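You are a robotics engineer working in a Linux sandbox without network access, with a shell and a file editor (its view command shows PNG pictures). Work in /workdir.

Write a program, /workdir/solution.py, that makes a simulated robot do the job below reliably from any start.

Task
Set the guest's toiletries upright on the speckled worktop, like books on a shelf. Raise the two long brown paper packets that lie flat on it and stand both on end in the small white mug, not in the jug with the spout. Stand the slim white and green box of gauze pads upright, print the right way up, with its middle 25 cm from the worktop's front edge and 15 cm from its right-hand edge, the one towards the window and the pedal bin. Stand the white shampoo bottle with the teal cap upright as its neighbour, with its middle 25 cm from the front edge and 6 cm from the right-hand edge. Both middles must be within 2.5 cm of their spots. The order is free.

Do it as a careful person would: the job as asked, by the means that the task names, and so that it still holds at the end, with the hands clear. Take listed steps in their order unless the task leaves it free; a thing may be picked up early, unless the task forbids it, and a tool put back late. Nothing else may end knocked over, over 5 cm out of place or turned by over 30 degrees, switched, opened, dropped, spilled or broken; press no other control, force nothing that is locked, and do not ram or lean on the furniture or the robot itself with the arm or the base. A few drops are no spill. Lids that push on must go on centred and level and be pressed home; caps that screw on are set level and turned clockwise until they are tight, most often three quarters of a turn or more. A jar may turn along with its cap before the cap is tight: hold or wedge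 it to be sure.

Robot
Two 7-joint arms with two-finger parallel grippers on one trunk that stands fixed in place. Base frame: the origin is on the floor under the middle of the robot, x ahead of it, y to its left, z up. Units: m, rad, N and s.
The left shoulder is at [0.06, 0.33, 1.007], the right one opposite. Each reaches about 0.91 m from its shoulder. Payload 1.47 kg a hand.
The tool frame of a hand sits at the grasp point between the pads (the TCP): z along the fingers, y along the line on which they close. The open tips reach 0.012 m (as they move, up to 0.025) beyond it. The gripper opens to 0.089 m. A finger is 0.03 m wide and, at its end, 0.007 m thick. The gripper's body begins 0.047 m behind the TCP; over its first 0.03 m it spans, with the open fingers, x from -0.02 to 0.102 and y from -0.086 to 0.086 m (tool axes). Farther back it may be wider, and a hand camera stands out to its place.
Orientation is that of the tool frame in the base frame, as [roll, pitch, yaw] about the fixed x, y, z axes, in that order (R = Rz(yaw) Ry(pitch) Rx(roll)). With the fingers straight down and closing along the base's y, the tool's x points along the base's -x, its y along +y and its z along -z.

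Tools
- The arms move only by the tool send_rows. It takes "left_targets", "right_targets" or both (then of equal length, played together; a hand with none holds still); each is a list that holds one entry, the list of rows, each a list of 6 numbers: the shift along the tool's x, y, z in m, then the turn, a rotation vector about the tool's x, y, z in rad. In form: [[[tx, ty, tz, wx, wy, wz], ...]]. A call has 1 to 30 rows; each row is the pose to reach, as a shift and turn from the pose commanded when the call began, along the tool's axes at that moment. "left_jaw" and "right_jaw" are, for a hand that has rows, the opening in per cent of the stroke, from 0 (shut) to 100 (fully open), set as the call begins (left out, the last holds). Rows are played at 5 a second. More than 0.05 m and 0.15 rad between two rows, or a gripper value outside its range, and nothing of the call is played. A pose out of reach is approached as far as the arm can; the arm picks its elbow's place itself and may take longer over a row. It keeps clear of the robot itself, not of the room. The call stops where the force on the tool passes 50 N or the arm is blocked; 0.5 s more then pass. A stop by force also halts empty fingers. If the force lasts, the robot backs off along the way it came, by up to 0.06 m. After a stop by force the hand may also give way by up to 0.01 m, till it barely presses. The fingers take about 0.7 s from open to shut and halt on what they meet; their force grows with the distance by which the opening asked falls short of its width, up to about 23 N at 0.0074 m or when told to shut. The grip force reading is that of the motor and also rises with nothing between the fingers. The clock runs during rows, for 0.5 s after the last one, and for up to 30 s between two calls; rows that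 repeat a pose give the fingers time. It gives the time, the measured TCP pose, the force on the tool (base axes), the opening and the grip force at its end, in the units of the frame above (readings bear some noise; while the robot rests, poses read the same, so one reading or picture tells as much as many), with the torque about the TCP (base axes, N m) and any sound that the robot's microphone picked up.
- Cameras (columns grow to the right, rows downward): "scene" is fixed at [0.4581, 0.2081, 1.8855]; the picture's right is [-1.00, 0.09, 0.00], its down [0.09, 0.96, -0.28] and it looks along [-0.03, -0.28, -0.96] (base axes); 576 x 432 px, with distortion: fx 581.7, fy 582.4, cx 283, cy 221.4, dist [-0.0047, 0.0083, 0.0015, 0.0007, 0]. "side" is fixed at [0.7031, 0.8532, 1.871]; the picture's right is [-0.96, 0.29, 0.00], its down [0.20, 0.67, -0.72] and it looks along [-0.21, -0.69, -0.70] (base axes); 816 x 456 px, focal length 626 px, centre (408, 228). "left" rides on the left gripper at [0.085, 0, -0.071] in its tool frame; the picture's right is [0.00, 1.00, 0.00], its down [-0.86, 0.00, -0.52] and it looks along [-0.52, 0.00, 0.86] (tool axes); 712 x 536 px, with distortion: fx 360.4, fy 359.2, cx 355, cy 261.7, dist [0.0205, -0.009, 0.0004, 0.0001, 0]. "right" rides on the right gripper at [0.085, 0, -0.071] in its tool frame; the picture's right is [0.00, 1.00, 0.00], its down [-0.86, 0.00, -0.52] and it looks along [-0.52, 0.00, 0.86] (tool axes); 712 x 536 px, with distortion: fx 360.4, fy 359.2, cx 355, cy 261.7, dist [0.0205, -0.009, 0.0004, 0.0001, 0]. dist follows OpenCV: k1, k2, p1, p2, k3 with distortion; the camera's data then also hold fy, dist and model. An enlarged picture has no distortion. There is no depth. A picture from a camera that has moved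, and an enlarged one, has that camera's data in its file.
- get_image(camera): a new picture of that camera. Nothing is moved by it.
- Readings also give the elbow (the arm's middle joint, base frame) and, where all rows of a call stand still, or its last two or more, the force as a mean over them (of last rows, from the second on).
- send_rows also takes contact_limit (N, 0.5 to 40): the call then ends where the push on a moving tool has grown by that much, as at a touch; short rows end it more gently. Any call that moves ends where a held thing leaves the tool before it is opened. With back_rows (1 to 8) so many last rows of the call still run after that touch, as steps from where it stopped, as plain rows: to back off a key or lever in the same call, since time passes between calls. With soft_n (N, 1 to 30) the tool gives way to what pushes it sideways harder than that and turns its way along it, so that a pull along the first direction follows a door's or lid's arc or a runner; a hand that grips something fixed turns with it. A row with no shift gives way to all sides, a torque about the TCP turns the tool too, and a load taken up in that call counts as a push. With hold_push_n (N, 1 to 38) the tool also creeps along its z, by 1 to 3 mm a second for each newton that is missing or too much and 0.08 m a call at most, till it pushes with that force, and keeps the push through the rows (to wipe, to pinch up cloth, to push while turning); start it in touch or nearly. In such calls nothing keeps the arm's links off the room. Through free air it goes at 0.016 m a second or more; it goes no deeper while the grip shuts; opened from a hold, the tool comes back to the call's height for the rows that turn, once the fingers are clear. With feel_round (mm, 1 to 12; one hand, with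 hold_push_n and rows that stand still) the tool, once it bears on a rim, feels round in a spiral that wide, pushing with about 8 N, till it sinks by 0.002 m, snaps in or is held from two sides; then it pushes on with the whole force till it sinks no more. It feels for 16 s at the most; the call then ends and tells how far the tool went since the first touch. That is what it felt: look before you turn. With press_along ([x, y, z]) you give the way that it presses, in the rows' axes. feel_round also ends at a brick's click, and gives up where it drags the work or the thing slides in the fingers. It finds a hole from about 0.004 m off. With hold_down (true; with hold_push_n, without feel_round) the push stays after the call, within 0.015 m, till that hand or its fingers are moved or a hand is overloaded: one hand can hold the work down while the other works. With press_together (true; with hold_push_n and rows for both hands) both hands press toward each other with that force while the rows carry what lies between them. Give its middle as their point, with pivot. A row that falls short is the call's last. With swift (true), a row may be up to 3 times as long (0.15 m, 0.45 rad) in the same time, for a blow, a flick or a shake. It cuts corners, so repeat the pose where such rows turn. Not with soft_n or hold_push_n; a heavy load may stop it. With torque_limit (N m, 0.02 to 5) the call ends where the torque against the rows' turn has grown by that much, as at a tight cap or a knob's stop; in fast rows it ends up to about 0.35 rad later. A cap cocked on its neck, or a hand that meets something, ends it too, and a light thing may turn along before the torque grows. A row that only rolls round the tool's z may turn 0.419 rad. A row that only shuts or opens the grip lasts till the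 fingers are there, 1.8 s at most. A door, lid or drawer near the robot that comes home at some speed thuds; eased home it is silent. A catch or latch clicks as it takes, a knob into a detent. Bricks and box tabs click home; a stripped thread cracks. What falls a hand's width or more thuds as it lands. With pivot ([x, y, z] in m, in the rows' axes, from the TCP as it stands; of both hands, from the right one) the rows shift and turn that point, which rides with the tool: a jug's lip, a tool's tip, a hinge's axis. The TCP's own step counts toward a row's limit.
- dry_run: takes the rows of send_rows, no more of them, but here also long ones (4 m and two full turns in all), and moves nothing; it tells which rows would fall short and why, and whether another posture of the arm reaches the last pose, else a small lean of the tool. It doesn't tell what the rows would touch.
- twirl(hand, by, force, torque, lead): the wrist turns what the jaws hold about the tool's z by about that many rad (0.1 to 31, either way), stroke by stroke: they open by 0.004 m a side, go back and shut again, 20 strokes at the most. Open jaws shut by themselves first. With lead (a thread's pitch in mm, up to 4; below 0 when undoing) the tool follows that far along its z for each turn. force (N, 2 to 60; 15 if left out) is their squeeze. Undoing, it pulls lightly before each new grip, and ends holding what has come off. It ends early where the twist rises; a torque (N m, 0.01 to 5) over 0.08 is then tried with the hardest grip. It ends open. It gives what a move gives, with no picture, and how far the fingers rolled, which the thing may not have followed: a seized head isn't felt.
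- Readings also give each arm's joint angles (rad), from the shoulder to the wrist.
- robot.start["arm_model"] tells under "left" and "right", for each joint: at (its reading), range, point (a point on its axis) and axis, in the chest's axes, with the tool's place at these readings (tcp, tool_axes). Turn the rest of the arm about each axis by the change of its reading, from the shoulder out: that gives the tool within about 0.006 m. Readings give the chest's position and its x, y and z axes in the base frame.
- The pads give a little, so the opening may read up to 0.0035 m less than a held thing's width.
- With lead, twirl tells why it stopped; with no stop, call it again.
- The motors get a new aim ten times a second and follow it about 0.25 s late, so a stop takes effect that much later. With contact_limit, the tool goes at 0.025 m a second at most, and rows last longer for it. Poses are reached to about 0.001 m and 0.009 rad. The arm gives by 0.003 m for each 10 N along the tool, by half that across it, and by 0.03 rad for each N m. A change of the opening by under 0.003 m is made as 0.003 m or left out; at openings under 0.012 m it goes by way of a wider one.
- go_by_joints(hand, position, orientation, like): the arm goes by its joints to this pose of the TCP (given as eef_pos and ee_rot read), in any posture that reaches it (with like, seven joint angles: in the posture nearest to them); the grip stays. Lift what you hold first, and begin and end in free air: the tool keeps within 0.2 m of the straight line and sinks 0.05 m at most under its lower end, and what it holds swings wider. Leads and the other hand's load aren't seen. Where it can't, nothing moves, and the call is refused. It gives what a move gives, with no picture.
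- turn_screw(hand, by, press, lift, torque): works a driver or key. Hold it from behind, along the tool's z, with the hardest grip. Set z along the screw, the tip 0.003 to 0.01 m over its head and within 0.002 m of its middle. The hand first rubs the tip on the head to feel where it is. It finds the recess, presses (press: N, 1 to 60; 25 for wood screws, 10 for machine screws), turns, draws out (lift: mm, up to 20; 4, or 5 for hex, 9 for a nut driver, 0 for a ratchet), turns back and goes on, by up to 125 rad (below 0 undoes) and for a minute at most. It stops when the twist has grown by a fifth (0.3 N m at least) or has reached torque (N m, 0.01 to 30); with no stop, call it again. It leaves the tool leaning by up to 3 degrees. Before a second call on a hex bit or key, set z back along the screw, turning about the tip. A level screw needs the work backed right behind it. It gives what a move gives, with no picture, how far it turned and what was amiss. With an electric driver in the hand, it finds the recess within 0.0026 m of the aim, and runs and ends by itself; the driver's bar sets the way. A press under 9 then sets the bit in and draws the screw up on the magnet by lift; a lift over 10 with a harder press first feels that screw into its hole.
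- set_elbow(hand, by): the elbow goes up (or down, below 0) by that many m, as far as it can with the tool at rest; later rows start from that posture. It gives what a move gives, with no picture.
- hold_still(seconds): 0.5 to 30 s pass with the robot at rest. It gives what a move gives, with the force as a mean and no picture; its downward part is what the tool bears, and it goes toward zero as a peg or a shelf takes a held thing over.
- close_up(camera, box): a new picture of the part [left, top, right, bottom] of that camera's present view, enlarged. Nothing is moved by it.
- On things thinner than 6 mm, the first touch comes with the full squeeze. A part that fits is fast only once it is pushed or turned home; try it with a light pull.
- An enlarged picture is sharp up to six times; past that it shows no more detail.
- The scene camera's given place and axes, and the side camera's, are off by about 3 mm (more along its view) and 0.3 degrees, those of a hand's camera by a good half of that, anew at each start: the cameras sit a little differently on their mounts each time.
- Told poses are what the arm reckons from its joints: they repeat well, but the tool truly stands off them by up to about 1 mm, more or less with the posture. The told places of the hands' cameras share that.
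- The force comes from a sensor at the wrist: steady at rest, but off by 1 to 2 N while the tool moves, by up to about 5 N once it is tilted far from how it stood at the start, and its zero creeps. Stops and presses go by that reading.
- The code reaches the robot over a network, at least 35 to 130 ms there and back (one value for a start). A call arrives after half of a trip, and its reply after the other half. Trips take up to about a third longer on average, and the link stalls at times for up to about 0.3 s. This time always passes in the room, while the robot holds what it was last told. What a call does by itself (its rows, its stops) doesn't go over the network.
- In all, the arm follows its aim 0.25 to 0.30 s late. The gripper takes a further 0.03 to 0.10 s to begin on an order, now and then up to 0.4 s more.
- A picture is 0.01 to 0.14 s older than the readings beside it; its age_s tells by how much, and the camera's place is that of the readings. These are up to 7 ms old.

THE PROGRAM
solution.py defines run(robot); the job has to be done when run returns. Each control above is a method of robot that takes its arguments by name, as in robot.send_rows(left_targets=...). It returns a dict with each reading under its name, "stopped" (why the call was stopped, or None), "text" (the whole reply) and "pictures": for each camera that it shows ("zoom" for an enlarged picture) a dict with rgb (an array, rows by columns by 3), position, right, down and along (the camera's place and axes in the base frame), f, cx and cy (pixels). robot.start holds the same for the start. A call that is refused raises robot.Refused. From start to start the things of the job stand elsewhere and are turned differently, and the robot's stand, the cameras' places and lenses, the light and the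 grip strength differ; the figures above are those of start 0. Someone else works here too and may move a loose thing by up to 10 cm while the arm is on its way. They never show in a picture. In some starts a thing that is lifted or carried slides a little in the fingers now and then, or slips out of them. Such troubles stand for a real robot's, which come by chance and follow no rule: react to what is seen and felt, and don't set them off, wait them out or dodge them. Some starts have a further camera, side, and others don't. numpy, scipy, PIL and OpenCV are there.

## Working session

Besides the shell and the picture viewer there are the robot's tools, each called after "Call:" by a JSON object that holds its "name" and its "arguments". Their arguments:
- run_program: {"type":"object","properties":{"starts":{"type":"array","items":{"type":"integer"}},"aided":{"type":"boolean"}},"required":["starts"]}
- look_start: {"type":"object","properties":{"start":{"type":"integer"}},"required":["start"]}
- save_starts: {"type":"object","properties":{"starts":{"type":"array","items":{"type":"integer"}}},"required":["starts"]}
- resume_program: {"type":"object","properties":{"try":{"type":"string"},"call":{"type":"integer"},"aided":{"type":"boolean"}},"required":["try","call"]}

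Start 0 reads:
time_s: 0.0
left_eef_pos: [0.3823, 0.0853, 1.1758]
left_ee_rot: [-3.14, 0.002, 3.14]
left_wrist_force: [0.0, 0.0, 0.0]
left_wrist_torque: [0.0, 0.0, 0.0]
left_opening: 0.0888
left_grasp_force: 0.0
left_joint angles: [0.684, -0.185, -0.03, 1.637, -0.005, 1.689, -2.489]
left_elbow: [0.0589, 0.333, 1.3048]
right_eef_pos: [0.3781, -0.2662, 1.0801]
right_ee_rot: [-3.142, 0.002, -3.142]
right_wrist_force: [0.0, 0.0, 0.0]
right_wrist_torque: [0.0, 0.0, 0.0]
right_opening: 0.0888
right_grasp_force: 0.0
right_joint angles: [1.279, -0.785, -0.705, 2.171, -0.478, 1.614, -2.428]
right_elbow: [0.041, -0.511, 1.2419]
chest position: [-0.0001, -0.0001, 1.0069]
chest axes: [[1.0, -0.0002, 0.0], [0.0002, 1.0, 0.0], [0.0, 0.0, 1.0]]
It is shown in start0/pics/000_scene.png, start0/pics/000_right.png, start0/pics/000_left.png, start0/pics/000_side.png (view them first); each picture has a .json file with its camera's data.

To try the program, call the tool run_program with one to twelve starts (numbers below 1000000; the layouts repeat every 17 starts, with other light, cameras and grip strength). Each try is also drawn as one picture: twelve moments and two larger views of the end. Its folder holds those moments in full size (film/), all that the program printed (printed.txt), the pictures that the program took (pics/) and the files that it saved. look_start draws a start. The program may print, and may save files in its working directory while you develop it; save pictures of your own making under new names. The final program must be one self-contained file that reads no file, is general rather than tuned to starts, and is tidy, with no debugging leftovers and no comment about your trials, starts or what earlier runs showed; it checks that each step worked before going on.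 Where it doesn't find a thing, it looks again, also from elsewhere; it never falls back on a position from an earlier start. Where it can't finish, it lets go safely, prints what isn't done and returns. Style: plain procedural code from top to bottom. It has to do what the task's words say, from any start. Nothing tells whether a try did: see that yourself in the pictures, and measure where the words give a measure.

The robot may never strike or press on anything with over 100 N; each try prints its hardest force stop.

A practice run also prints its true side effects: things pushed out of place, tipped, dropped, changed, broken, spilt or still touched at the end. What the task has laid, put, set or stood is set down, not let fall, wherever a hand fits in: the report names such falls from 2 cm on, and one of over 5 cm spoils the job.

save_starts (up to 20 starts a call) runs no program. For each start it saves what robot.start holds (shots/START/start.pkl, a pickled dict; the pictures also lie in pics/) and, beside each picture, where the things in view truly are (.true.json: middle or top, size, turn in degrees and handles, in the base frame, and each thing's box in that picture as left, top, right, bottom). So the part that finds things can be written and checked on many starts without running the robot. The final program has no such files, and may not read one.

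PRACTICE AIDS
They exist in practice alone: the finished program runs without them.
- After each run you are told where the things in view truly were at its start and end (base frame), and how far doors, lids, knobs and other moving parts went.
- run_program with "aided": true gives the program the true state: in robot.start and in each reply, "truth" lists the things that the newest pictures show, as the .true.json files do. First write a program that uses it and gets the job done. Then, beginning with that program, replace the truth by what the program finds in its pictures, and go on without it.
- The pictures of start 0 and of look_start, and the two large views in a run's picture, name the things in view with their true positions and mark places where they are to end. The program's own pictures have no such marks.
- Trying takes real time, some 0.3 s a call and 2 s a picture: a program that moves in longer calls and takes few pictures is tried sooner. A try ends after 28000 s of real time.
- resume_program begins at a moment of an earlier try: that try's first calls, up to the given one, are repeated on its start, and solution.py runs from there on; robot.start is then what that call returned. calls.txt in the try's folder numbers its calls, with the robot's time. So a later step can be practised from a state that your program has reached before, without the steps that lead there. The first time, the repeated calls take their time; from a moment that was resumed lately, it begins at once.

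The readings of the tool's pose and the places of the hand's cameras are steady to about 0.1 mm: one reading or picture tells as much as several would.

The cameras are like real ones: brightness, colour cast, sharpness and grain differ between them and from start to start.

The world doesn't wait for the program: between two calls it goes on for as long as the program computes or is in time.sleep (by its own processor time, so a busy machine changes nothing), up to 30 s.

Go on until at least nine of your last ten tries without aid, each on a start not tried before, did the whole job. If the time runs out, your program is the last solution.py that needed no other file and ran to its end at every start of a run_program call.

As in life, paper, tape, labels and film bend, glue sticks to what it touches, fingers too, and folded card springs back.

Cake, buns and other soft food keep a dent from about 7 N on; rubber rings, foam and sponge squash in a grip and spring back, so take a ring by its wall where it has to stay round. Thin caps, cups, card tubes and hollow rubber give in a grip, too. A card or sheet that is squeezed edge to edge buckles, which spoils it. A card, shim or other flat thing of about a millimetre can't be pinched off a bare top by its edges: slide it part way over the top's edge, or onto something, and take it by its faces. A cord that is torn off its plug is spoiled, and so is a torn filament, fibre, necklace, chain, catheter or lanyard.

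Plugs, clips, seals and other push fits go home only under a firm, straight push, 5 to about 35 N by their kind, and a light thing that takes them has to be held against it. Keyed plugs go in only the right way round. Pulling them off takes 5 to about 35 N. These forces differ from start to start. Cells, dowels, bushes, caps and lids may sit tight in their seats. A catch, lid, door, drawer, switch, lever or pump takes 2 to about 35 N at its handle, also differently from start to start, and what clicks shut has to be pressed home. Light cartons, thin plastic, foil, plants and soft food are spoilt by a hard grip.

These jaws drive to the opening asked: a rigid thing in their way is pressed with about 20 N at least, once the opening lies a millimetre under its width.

```bash
cd /workdir; ls -laR . | head -60; cat start0/pics/*.json; nproc; free -g; python3 -c "import cv2, scipy, numpy; print(cv2.__version__, scipy.__version__, numpy.__version__)"
```

```text
.:
total 16
drwxr-xr-x  4 agent agent 4096 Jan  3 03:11 .
drwxr-xr-x 22 root  root  4096 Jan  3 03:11 ..
drwxr-xr-x  2 agent agent 4096 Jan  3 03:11 pics
drwxr-xr-x  3 agent agent 4096 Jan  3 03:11 start0

./pics:
total 8
drwxr-xr-x 2 agent agent 4096 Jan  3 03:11 .
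drwxr-xr-x 4 agent agent 4096 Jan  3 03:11 ..

./start0:
total 12
drwxr-xr-x 3 agent agent 4096 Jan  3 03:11 .
drwxr-xr-x 4 agent agent 4096 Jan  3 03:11 ..
drwxr-xr-x 2 agent agent 4096 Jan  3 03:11 pics

./start0/pics:
total 1808
drwxr-xr-x 2 agent agent   4096 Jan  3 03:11 .
drwxr-xr-x 3 agent agent   4096 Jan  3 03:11 ..
-rw-r--r-- 1 agent agent    270 Jan  1  1970 000_left.json
-rw-r--r-- 1 agent agent 486903 Jan  1  1970 000_left.png
-rw-r--r-- 1 agent agent    272 Jan  1  1970 000_right.json
-rw-r--r-- 1 agent agent 419390 Jan  1  1970 000_right.png
-rw-r--r-- 1 agent agent    273 Jan  1  1970 000_scene.json
-rw-r--r-- 1 agent agent 328026 Jan  1  1970 000_scene.png
-rw-r--r-- 1 agent agent    196 Jan  1  1970 000_side.json
-rw-r--r-- 1 agent agent 582941 Jan  1  1970 000_side.png
{"position": [0.2967, 0.0839, 1.246], "right": [0.0003, 1.0, -0.0], "down": [0.8564, -0.0002, 0.5163], "along": [0.5163, -0.0002, -0.8564], "f": 360.4, "cx": 355.0, "cy": 261.7, "fy": 359.2, "dist": [0.0205, -0.009, 0.0004, 0.0001, 0], "model": "radial", "age_s": 0.109}{"position": [0.2943, -0.2662, 1.1495], "right": [-0.0009, 1.0, 0.001], "down": [0.8562, 0.0003, 0.5166], "along": [0.5166, 0.0013, -0.8562], "f": 360.4, "cx": 355.0, "cy": 261.7, "fy": 359.2, "dist": [0.0205, -0.009, 0.0004, 0.0001, 0], "model": "radial", "age_s": 0.096}{"position": [0.4581, 0.2081, 1.8855], "right": [-0.9955, 0.0947, 0.0], "down": [0.091, 0.9565, -0.2773], "along": [-0.0263, -0.2761, -0.9608], "f": 581.7, "cx": 283.0, "cy": 221.4, "fy": 582.4, "dist": [-0.0047, 0.0083, 0.0015, 0.0007, 0], "model": "radial", "age_s": 0.1}{"position": [0.7031, 0.8532, 1.871], "right": [-0.9563, 0.2922, 0.0], "down": [0.2036, 0.6664, -0.7173], "along": [-0.2096, -0.686, -0.6968], "f": 626.4, "cx": 408.0, "cy": 228.0, "age_s":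 0.115}2
               total        used        free      shared  buff/cache   available
Mem:               3           0           3           0           0           3
Swap:              0           0           0
4.12.0 1.16.1 2.3.5
```

View /workdir/start0/pics/000_scene.png

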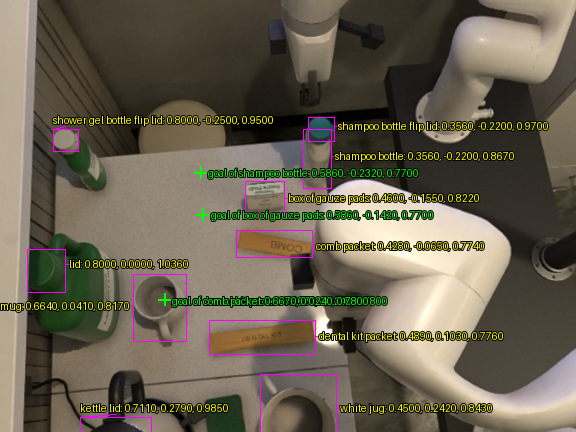

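View /workdir/start0/pics/000_right.png

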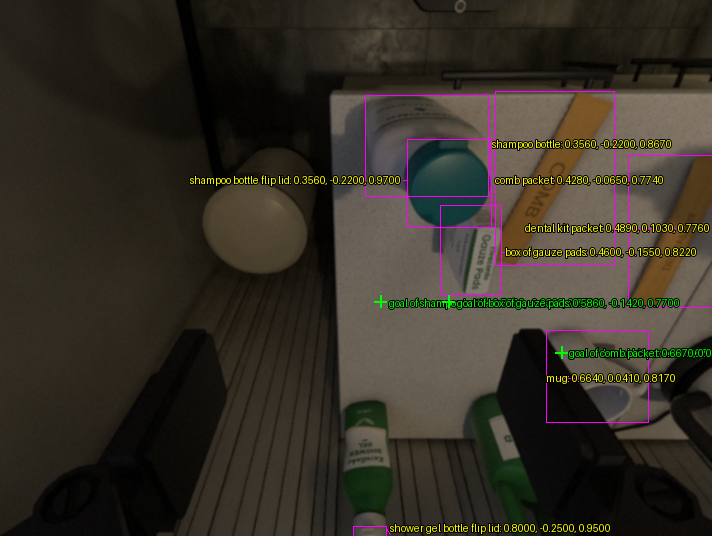

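View /workdir/start0/pics/000_left.png

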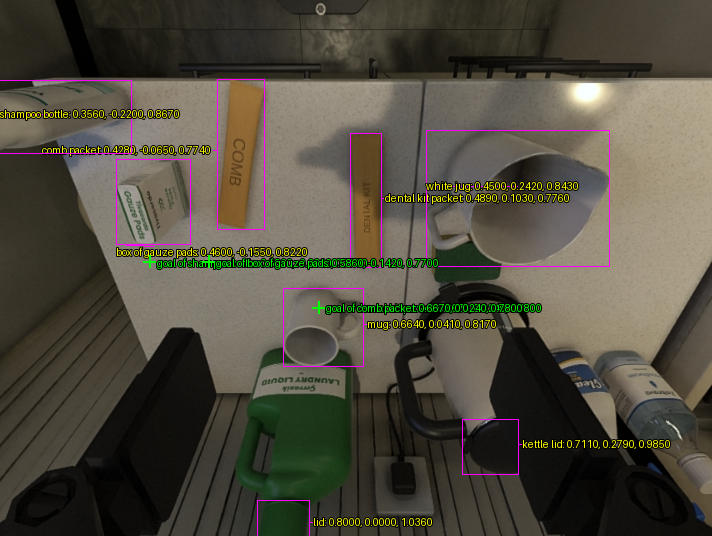

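View /workdir/start0/pics/000_side.png

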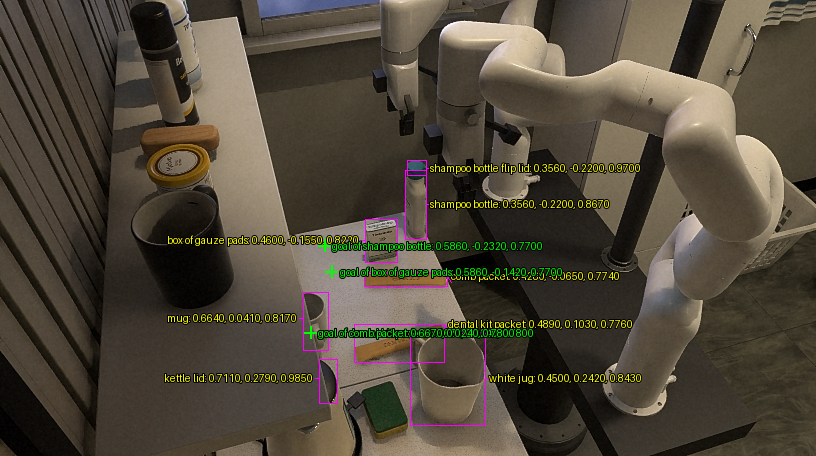

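Call:
{"name": "save_starts", "arguments": {"starts": [0,1,2,3,4,5,6,7,8,9,10,11,12,13,14,15,16,17,18,19]}}

```text
shots/0: start.pkl, pics/000_scene.true.json, pics/000_right.true.json, pics/000_left.true.json, pics/000_side.true.json
shots/1: start.pkl, pics/000_scene.true.json, pics/000_right.true.json, pics/000_left.true.json, pics/000_side.true.json
shots/2: start.pkl, pics/000_scene.true.json, pics/000_right.true.json, pics/000_left.true.json, pics/000_side.true.json
shots/3: start.pkl, pics/000_scene.true.json, pics/000_right.true.json, pics/000_left.true.json, pics/000_side.true.json
shots/4: start.pkl, pics/000_scene.true.json, pics/000_right.true.json, pics/000_left.true.json, pics/000_side.true.json
shots/5: start.pkl, pics/000_scene.true.json, pics/000_right.true.json, pics/000_left.true.json, pics/000_side.true.json
shots/6: start.pkl, pics/000_scene.true.json, pics/000_right.true.json, pics/000_left.true.json, pics/000_side.true.json
shots/7: start.pkl, pics/000_scene.true.json, pics/000_right.true.json, pics/000_left.true.json, pics/000_side.true.json
shots/8: start.pkl, pics/000_scene.true.json, pics/000_right.true.json, pics/000_left.true.json, pics/000_side.true.json
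shots/9: start.pkl, pics/000_scene.true.json, pics/000_right.true.json, pics/000_left.true.json, pics/000_side.true.json
shots/10: start.pkl, pics/000_scene.true.json, pics/000_right.true.json, pics/000_left.true.json, pics/000_side.true.json
shots/11: start.pkl, pics/000_scene.true.json, pics/000_right.true.json, pics/000_left.true.json, pics/000_side.true.json
shots/12: start.pkl, pics/000_scene.true.json, pics/000_right.true.json, pics/000_left.true.json, pics/000_side.true.json
shots/13: start.pkl, pics/000_scene.true.json, pics/000_right.true.json, pics/000_left.true.json, pics/000_side.true.json
shots/14: start.pkl, pics/000_scene.true.json, pics/000_right.true.json, pics/000_left.true.json, pics/000_side.true.json
shots/15: start.pkl, pics/000_scene.true.json, pics/000_right.true.json, pics/000_left.true.json, pics/000_side.true.json
shots/16: start.pkl, pics/000_scene.true.json, pics/000_right.true.json, pics/000_left.true.json, pics/000_side.true.json
shots/17: start.pkl, pics/000_scene.true.json, pics/000_right.true.json, pics/000_left.true.json, pics/000_side.true.json
shots/18: start.pkl, pics/000_scene.true.json, pics/000_right.true.json, pics/000_left.true.json, pics/000_side.true.json
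shots/19: start.pkl, pics/000_scene.true.json, pics/000_right.true.json, pics/000_left.true.json, pics/000_side.true.json
```

```bash
cd /workdir; ls shots/0 shots/0/pics; cat shots/0/pics/000_scene.true.json; echo; cat shots/0/pics/000_side.true.json; python3 -c "
import pickle
s=pickle.load(open('shots/0/start.pkl','rb'))
for k,v in s.items():
    if k=='pictures':
        for c,p in v.items(): print(c,{a:(b.shape if hasattr(b,'shape') else b) for a,b in p.items()})
    else: print(k,repr(v))
"
```

```text
shots/0:
pics
start.pkl

shots/0/pics:
000_left.json
000_left.png
000_left.true.json
000_right.json
000_right.png
000_right.true.json
000_scene.json
000_scene.png
000_scene.true.json
000_side.json
000_side.png
000_side.true.json
{"time_s": 0.0, "things": [{"name": "dental kit packet", "centre": [0.489, 0.103, 0.776], "size": [0.039, 0.195, 0.012], "yaw": 92.0, "tilt": 0, "foot_top_z": [0.77, 0.782], "box": [209, 320, 315, 354]}, {"name": "mug", "centre": [0.664, 0.041, 0.817], "size": [0.116, 0.078, 0.095], "yaw": 100.0, "tilt": 0, "foot_top_z": [0.77, 0.865], "handles": [[0.654, 0.094, 0.825]], "box": [133, 274, 186, 341]}, {"name": "comb packet", "centre": [0.428, -0.065, 0.774], "size": [0.039, 0.19, 0.009], "yaw": -106.0, "tilt": 0, "foot_top_z": [0.77, 0.779], "box": [236, 230, 312, 257]}, {"name": "shampoo bottle", "centre": [0.356, -0.22, 0.867], "size": [0.076, 0.044, 0.195], "yaw": -90.0, "tilt": 0, "foot_top_z": [0.77, 0.965], "box": [303, 129, 331, 188]}, {"name": "wash cupboard worktop", "top": [0.609, -0.062, 0.77], "size": [0.452, 0.53], "yaw": -90.0}, {"name": "box of gauze pads", "centre": [0.46, -0.155, 0.822], "size": [0.072, 0.026, 0.105], "yaw": 0.0, "tilt": 0, "foot_top_z": [0.77, 0.875], "box": [245, 181, 284, 212]}, {"name": "shampoo bottle flip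 lid", "centre": [0.356, -0.22, 0.97], "handles": [[0.333, -0.22, 0.966]], "moves": "turns", "axis": [0.0, 1.0, 0.0], "pivot": [0.376, -0.22, 0.966], "now": -0.0, "shut_open": [0.0, 150.0], "box": [308, 117, 334, 141]}, {"name": "white jug", "centre": [0.45, 0.242, 0.843], "size": [0.161, 0.12, 0.145], "yaw": -60.0, "tilt": 0, "foot_top_z": [0.77, 0.915], "box": [260, 374, 336, 444]}, {"name": "kettle lid", "centre": [0.711, 0.279, 0.985], "handles": [[0.71, 0.296, 1.008]], "moves": "turns", "axis": [1.0, 0.0, 0.0], "pivot": [0.71, 0.221, 0.985], "now": -0.0, "shut_open": [0.0, 82.0], "box": [80, 417, 151, 444]}, {"name": "shower gel bottle flip lid", "centre": [0.8, -0.25, 0.95], "handles": [[0.779, -0.254, 0.947]], "moves": "turns", "axis": [-0.17, 0.98, 0.0], "pivot": [0.819, -0.247, 0.947], "now": -0.0, "shut_open": [0.0, 150.0], "box": [53, 129, 78, 151]}, {"name": "lid", "centre": [0.8, 0.0, 1.036], "size": [0.058, 0.058, 0.04], "yaw": -90.0, "tilt": 0, "foot_top_z": [1.016, 1.056], "box": [27, 249, 65, 292]}]}
{"time_s": 0.0, "things": [{"name": "dental kit packet", "centre": [0.489, 0.103, 0.776], "size": [0.039, 0.195, 0.012], "yaw": 92.0, "tilt": 0, "foot_top_z": [0.77, 0.782], "box": [354, 324, 444, 362]}, {"name": "mug", "centre": [0.664, 0.041, 0.817], "size": [0.116, 0.078, 0.095], "yaw": 100.0, "tilt": 0, "foot_top_z": [0.77, 0.865], "handles": [[0.654, 0.094, 0.825]], "box": [303, 292, 328, 350]}, {"name": "comb packet", "centre": [0.428, -0.065, 0.774], "size": [0.039, 0.19, 0.009], "yaw": -106.0, "tilt": 0, "foot_top_z": [0.77, 0.779], "box": [364, 272, 447, 286]}, {"name": "shampoo bottle", "centre": [0.356, -0.22, 0.867], "size": [0.076, 0.044, 0.195], "yaw": -90.0, "tilt": 0, "foot_top_z": [0.77, 0.965], "box": [405, 170, 426, 239]}, {"name": "wash cupboard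 worktop", "top": [0.609, -0.062, 0.77], "size": [0.452, 0.53], "yaw": -90.0}, {"name": "box of gauze pads", "centre": [0.46, -0.155, 0.822], "size": [0.072, 0.026, 0.105], "yaw": 0.0, "tilt": 0, "foot_top_z": [0.77, 0.875], "box": [365, 219, 397, 262]}, {"name": "shampoo bottle flip lid", "centre": [0.356, -0.22, 0.97], "handles": [[0.333, -0.22, 0.966]], "moves": "turns", "axis": [0.0, 1.0, 0.0], "pivot": [0.376, -0.22, 0.966], "now": -0.0, "shut_open": [0.0, 150.0], "box": [407, 160, 426, 175]}, {"name": "white jug", "centre": [0.45, 0.242, 0.843], "size": [0.161, 0.12, 0.145], "yaw": -60.0, "tilt": 0, "foot_top_z": [0.77, 0.915], "box": [410, 332, 485, 425]}, {"name": "kettle lid", "centre": [0.711, 0.279, 0.985], "handles": [[0.71, 0.296, 1.008]], "moves": "turns", "axis": [1.0, 0.0, 0.0], "pivot": [0.71, 0.221, 0.985], "now": -0.0, "shut_open": [0.0, 82.0], "box": [319, 359, 337, 403]}, {"name": "shower gel bottle flip lid", "centre": [0.8, -0.25, 0.95], "handles": [[0.779, -0.254, 0.947]], "moves": "turns", "axis": [-0.17, 0.98, 0.0], "pivot": [0.819, -0.247, 0.947], "now": -0.0, "shut_open": [0.0, 150.0]}, {"name": "lid", "centre": [0.8, 0.0, 1.036], "size": [0.058, 0.058, 0.04], "yaw": -90.0, "tilt": 0, "foot_top_z": [1.016, 1.056]}]}stopped None
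text 'time_s: 0.0\nleft_eef_pos: [0.3823, 0.0853, 1.1758]\nleft_ee_rot: [-3.14, 0.002, 3.14]\nleft_wrist_force: [0.0, 0.0, 0.0]\nleft_wrist_torque: [0.0, 0.0, 0.0]\nleft_opening: 0.0888\nleft_grasp_force: 0.0\nleft_joint angles: [0.684, -0.185, -0.03, 1.637, -0.005, 1.689, -2.489]\nleft_elbow: [0.0589, 0.333, 1.3048]\nright_eef_pos: [0.3781, -0.2662, 1.0801]\nright_ee_rot: [-3.142, 0.002, -3.142]\nright_wrist_force: [0.0, 0.0, 0.0]\nright_wrist_torque: [0.0, 0.0, 0.0]\nright_opening: 0.0888\nright_grasp_force: 0.0\nright_joint angles: [1.279, -0.785, -0.705, 2.171, -0.478, 1.614, -2.428]\nright_elbow: [0.041, -0.511, 1.2419]\nchest position: [-0.0001, -0.0001, 1.0069]\nchest axes: [[1.0, -0.0002, 0.0], [0.0002, 1.0, 0.0], [0.0, 0.0, 1.0]]'
time_s 0.0
left_eef_pos [0.3823, 0.0853, 1.1758]
left_ee_rot [-3.14, 0.002, 3.14]
left_wrist_force [0.0, 0.0, 0.0]
left_wrist_torque [0.0, 0.0, 0.0]
left_opening 0.0888
left_grasp_force 0.0
left_joint angles [0.684, -0.185, -0.03, 1.637, -0.005, 1.689, -2.489]
left_elbow [0.0589, 0.333, 1.3048]
right_eef_pos [0.3781, -0.2662, 1.0801]
right_ee_rot [-3.142, 0.002, -3.142]
right_wrist_force [0.0, 0.0, 0.0]
right_wrist_torque [0.0, 0.0, 0.0]
right_opening 0.0888
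right_grasp_force 0.0
right_joint angles [1.279, -0.785, -0.705, 2.171, -0.478, 1.614, -2.428]
right_elbow [0.041, -0.511, 1.2419]
chest position [-0.0001, -0.0001, 1.0069]
chest axes [[1.0, -0.0002, 0.0], [0.0002, 1.0, 0.0], [0.0, 0.0, 1.0]]
scene {'position': (3,), 'right': (3,), 'down': (3,), 'along': (3,), 'f': 581.7, 'cx': 283.0, 'cy': 221.4, 'fy': 582.4, 'dist': (5,), 'model': 'radial', 'age_s': 0.1, 'rgb': (432, 576, 3)}
right {'position': (3,), 'right': (3,), 'down': (3,), 'along': (3,), 'f': 360.4, 'cx': 355.0, 'cy': 261.7, 'fy': 359.2, 'dist': (5,), 'model': 'radial', 'age_s': 0.096, 'rgb': (536, 712, 3)}
left {'position': (3,), 'right': (3,), 'down': (3,), 'along': (3,), 'f': 360.4, 'cx': 355.0, 'cy': 261.7, 'fy': 359.2, 'dist': (5,), 'model': 'radial', 'age_s': 0.109, 'rgb': (536, 712, 3)}
side {'position': (3,), 'right': (3,), 'down': (3,), 'along': (3,), 'f': 626.4, 'cx': 408.0, 'cy': 228.0, 'age_s': 0.115, 'rgb': (456, 816, 3)}
arm_model {'left': {'at': [0.68382, -0.1857, -0.02932, 1.63642, -0.00524, 1.68913, -2.48814], 'range': [[-3.05433, 3.05433], [-2.02458, 2.05949], [-3.05433, 3.05433], [-0.05236, 3.15905], [-3.05433, 3.05433], [-1.65806, 3.10669], [-3.05433, 3.05433]], 'point': [[0.06, 0.33, 0.0], [0.06, 0.33, 0.0], [0.018, 0.3642, 0.288], [0.059, 0.3328, 0.2977], [0.3217, 0.1318, 0.4156], [0.3217, 0.1318, 0.4156], [0.3821, 0.0855, 0.3187]], 'axis': [[0.0, 0.0, -1.0], [0.6318, 0.7751, 0.0], [0.1432, -0.1167, -0.9828], [0.6091, 0.7931, -0.0054], [-0.7878, 0.6042, -0.1198], [0.6086, 0.7934, -0.0002], [-0.0012, 0.0012, 1.0]], 'slides': [False, False, False, False, False, False, False], 'tcp': [0.3823, 0.0853, 0.1689], 'tool_axes': [[-1.0, 0.0009, -0.0012], [0.0009, 1.0, -0.0012], [0.0012, -0.0012, -1.0]]}, 'right': {'at': [1.27968, -0.78592, -0.70476, 2.17084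, -0.4777, 1.6153, -2.42723], 'range': [[-3.05433, 3.05433], [-2.02458, 2.05949], [-3.05433, 3.05433], [-0.05236, 3.15905], [-3.05433, 3.05433], [-1.65806, 3.10669], [-3.05433, 3.05433]], 'point': [[0.06, -0.33, 0.0], [0.06, -0.33, 0.0], [0.0005, -0.5286, 0.2071], [0.0412, -0.5113, 0.2354], [0.3205, -0.3159, 0.3198], [0.3205, -0.3159, 0.3198], [0.3781, -0.2661, 0.2229]], 'axis': [[0.0, 0.0, 1.0], [-0.9579, 0.287, 0.0], [-0.203, -0.6778, 0.7067], [-0.5983, 0.6572, 0.4584], [0.7544, 0.6549, 0.0457], [-0.6555, 0.7552, -0.001], [0.0017, 0.0001, -1.0]], 'slides': [False, False, False, False, False, False, False], 'tcp': [0.3783, -0.2661, 0.0731], 'tool_axes': [[-1.0, -0.0004, -0.0017], [-0.0004, 1.0, 0.0001], [0.0017, 0.0001, -1.0]]}}
```

```bash
cd /workdir; mkdir -p dev; cat > dev/summ.py <<'E'
import json,glob,pickle,sys
for s in range(20):
    T={}
    for f in glob.glob(f'shots/{s}/pics/*.true.json'):
        for t in json.load(open(f))['things']: T[t['name']]=t
    st=pickle.load(open(f'shots/{s}/start.pkl','rb'))
    print('==',s,[k for k in st if k in('scene','side','left','right')],st['left_eef_pos'],st['right_eef_pos'],st['chest position'], st['scene']['position'], st['scene']['rgb'].shape, st['left']['rgb'].shape, st['left']['f'])
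    for n,t in sorted(T.items()):
        print('   ',n,t.get('centre',t.get('top')),t.get('size'),t.get('yaw'),t.get('tilt'))
E
python3 dev/summ.py
```

```text
Traceback (most recent call last):
  File "/workdir/dev/summ.py", line 7, in <module>
    print('==',s,[k for k in st if k in('scene','side','left','right')],st['left_eef_pos'],st['right_eef_pos'],st['chest position'], st['scene']['position'], st['scene']['rgb'].shape, st['left']['rgb'].shape, st['left']['f'])
                                                                                                                                     ~~^^^^^^^^^
KeyError: 'scene'
```

```bash
cd /workdir; cat > dev/mont.py <<'E'
import pickle,cv2,numpy as np,sys
for cam in ('scene','left','right','side'):
    ims=[]
    for s in range(20):
        st=pickle.load(open(f'shots/{s}/start.pkl','rb'))
        if cam not in st: continue
        im=st[cam]['rgb'][:,:,::-1].copy()
        im=cv2.resize(im,(480,360))
        cv2.putText(im,str(s),(5,25),0,0.9,(0,255,255),2)
        ims.append(im)
    while len(ims)%4: ims.append(np.zeros_like(ims[0]))
    M=np.vstack([np.hstack(ims[i:i+4]) for i in range(0,len(ims),4)])
    cv2.imwrite(f'dev/m_{cam}.png',M)
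E
python3 dev/mont.py
```

```text
Traceback (most recent call last):
  File "/workdir/dev/mont.py", line 12, in <module>
    M=np.vstack([np.hstack(ims[i:i+4]) for i in range(0,len(ims),4)])
ValueError: need at least one array to concatenate
```

View /workdir/dev/m_scene.png

```text
The path /workdir/dev/m_scene.png does not exist. Please provide a valid path.
```

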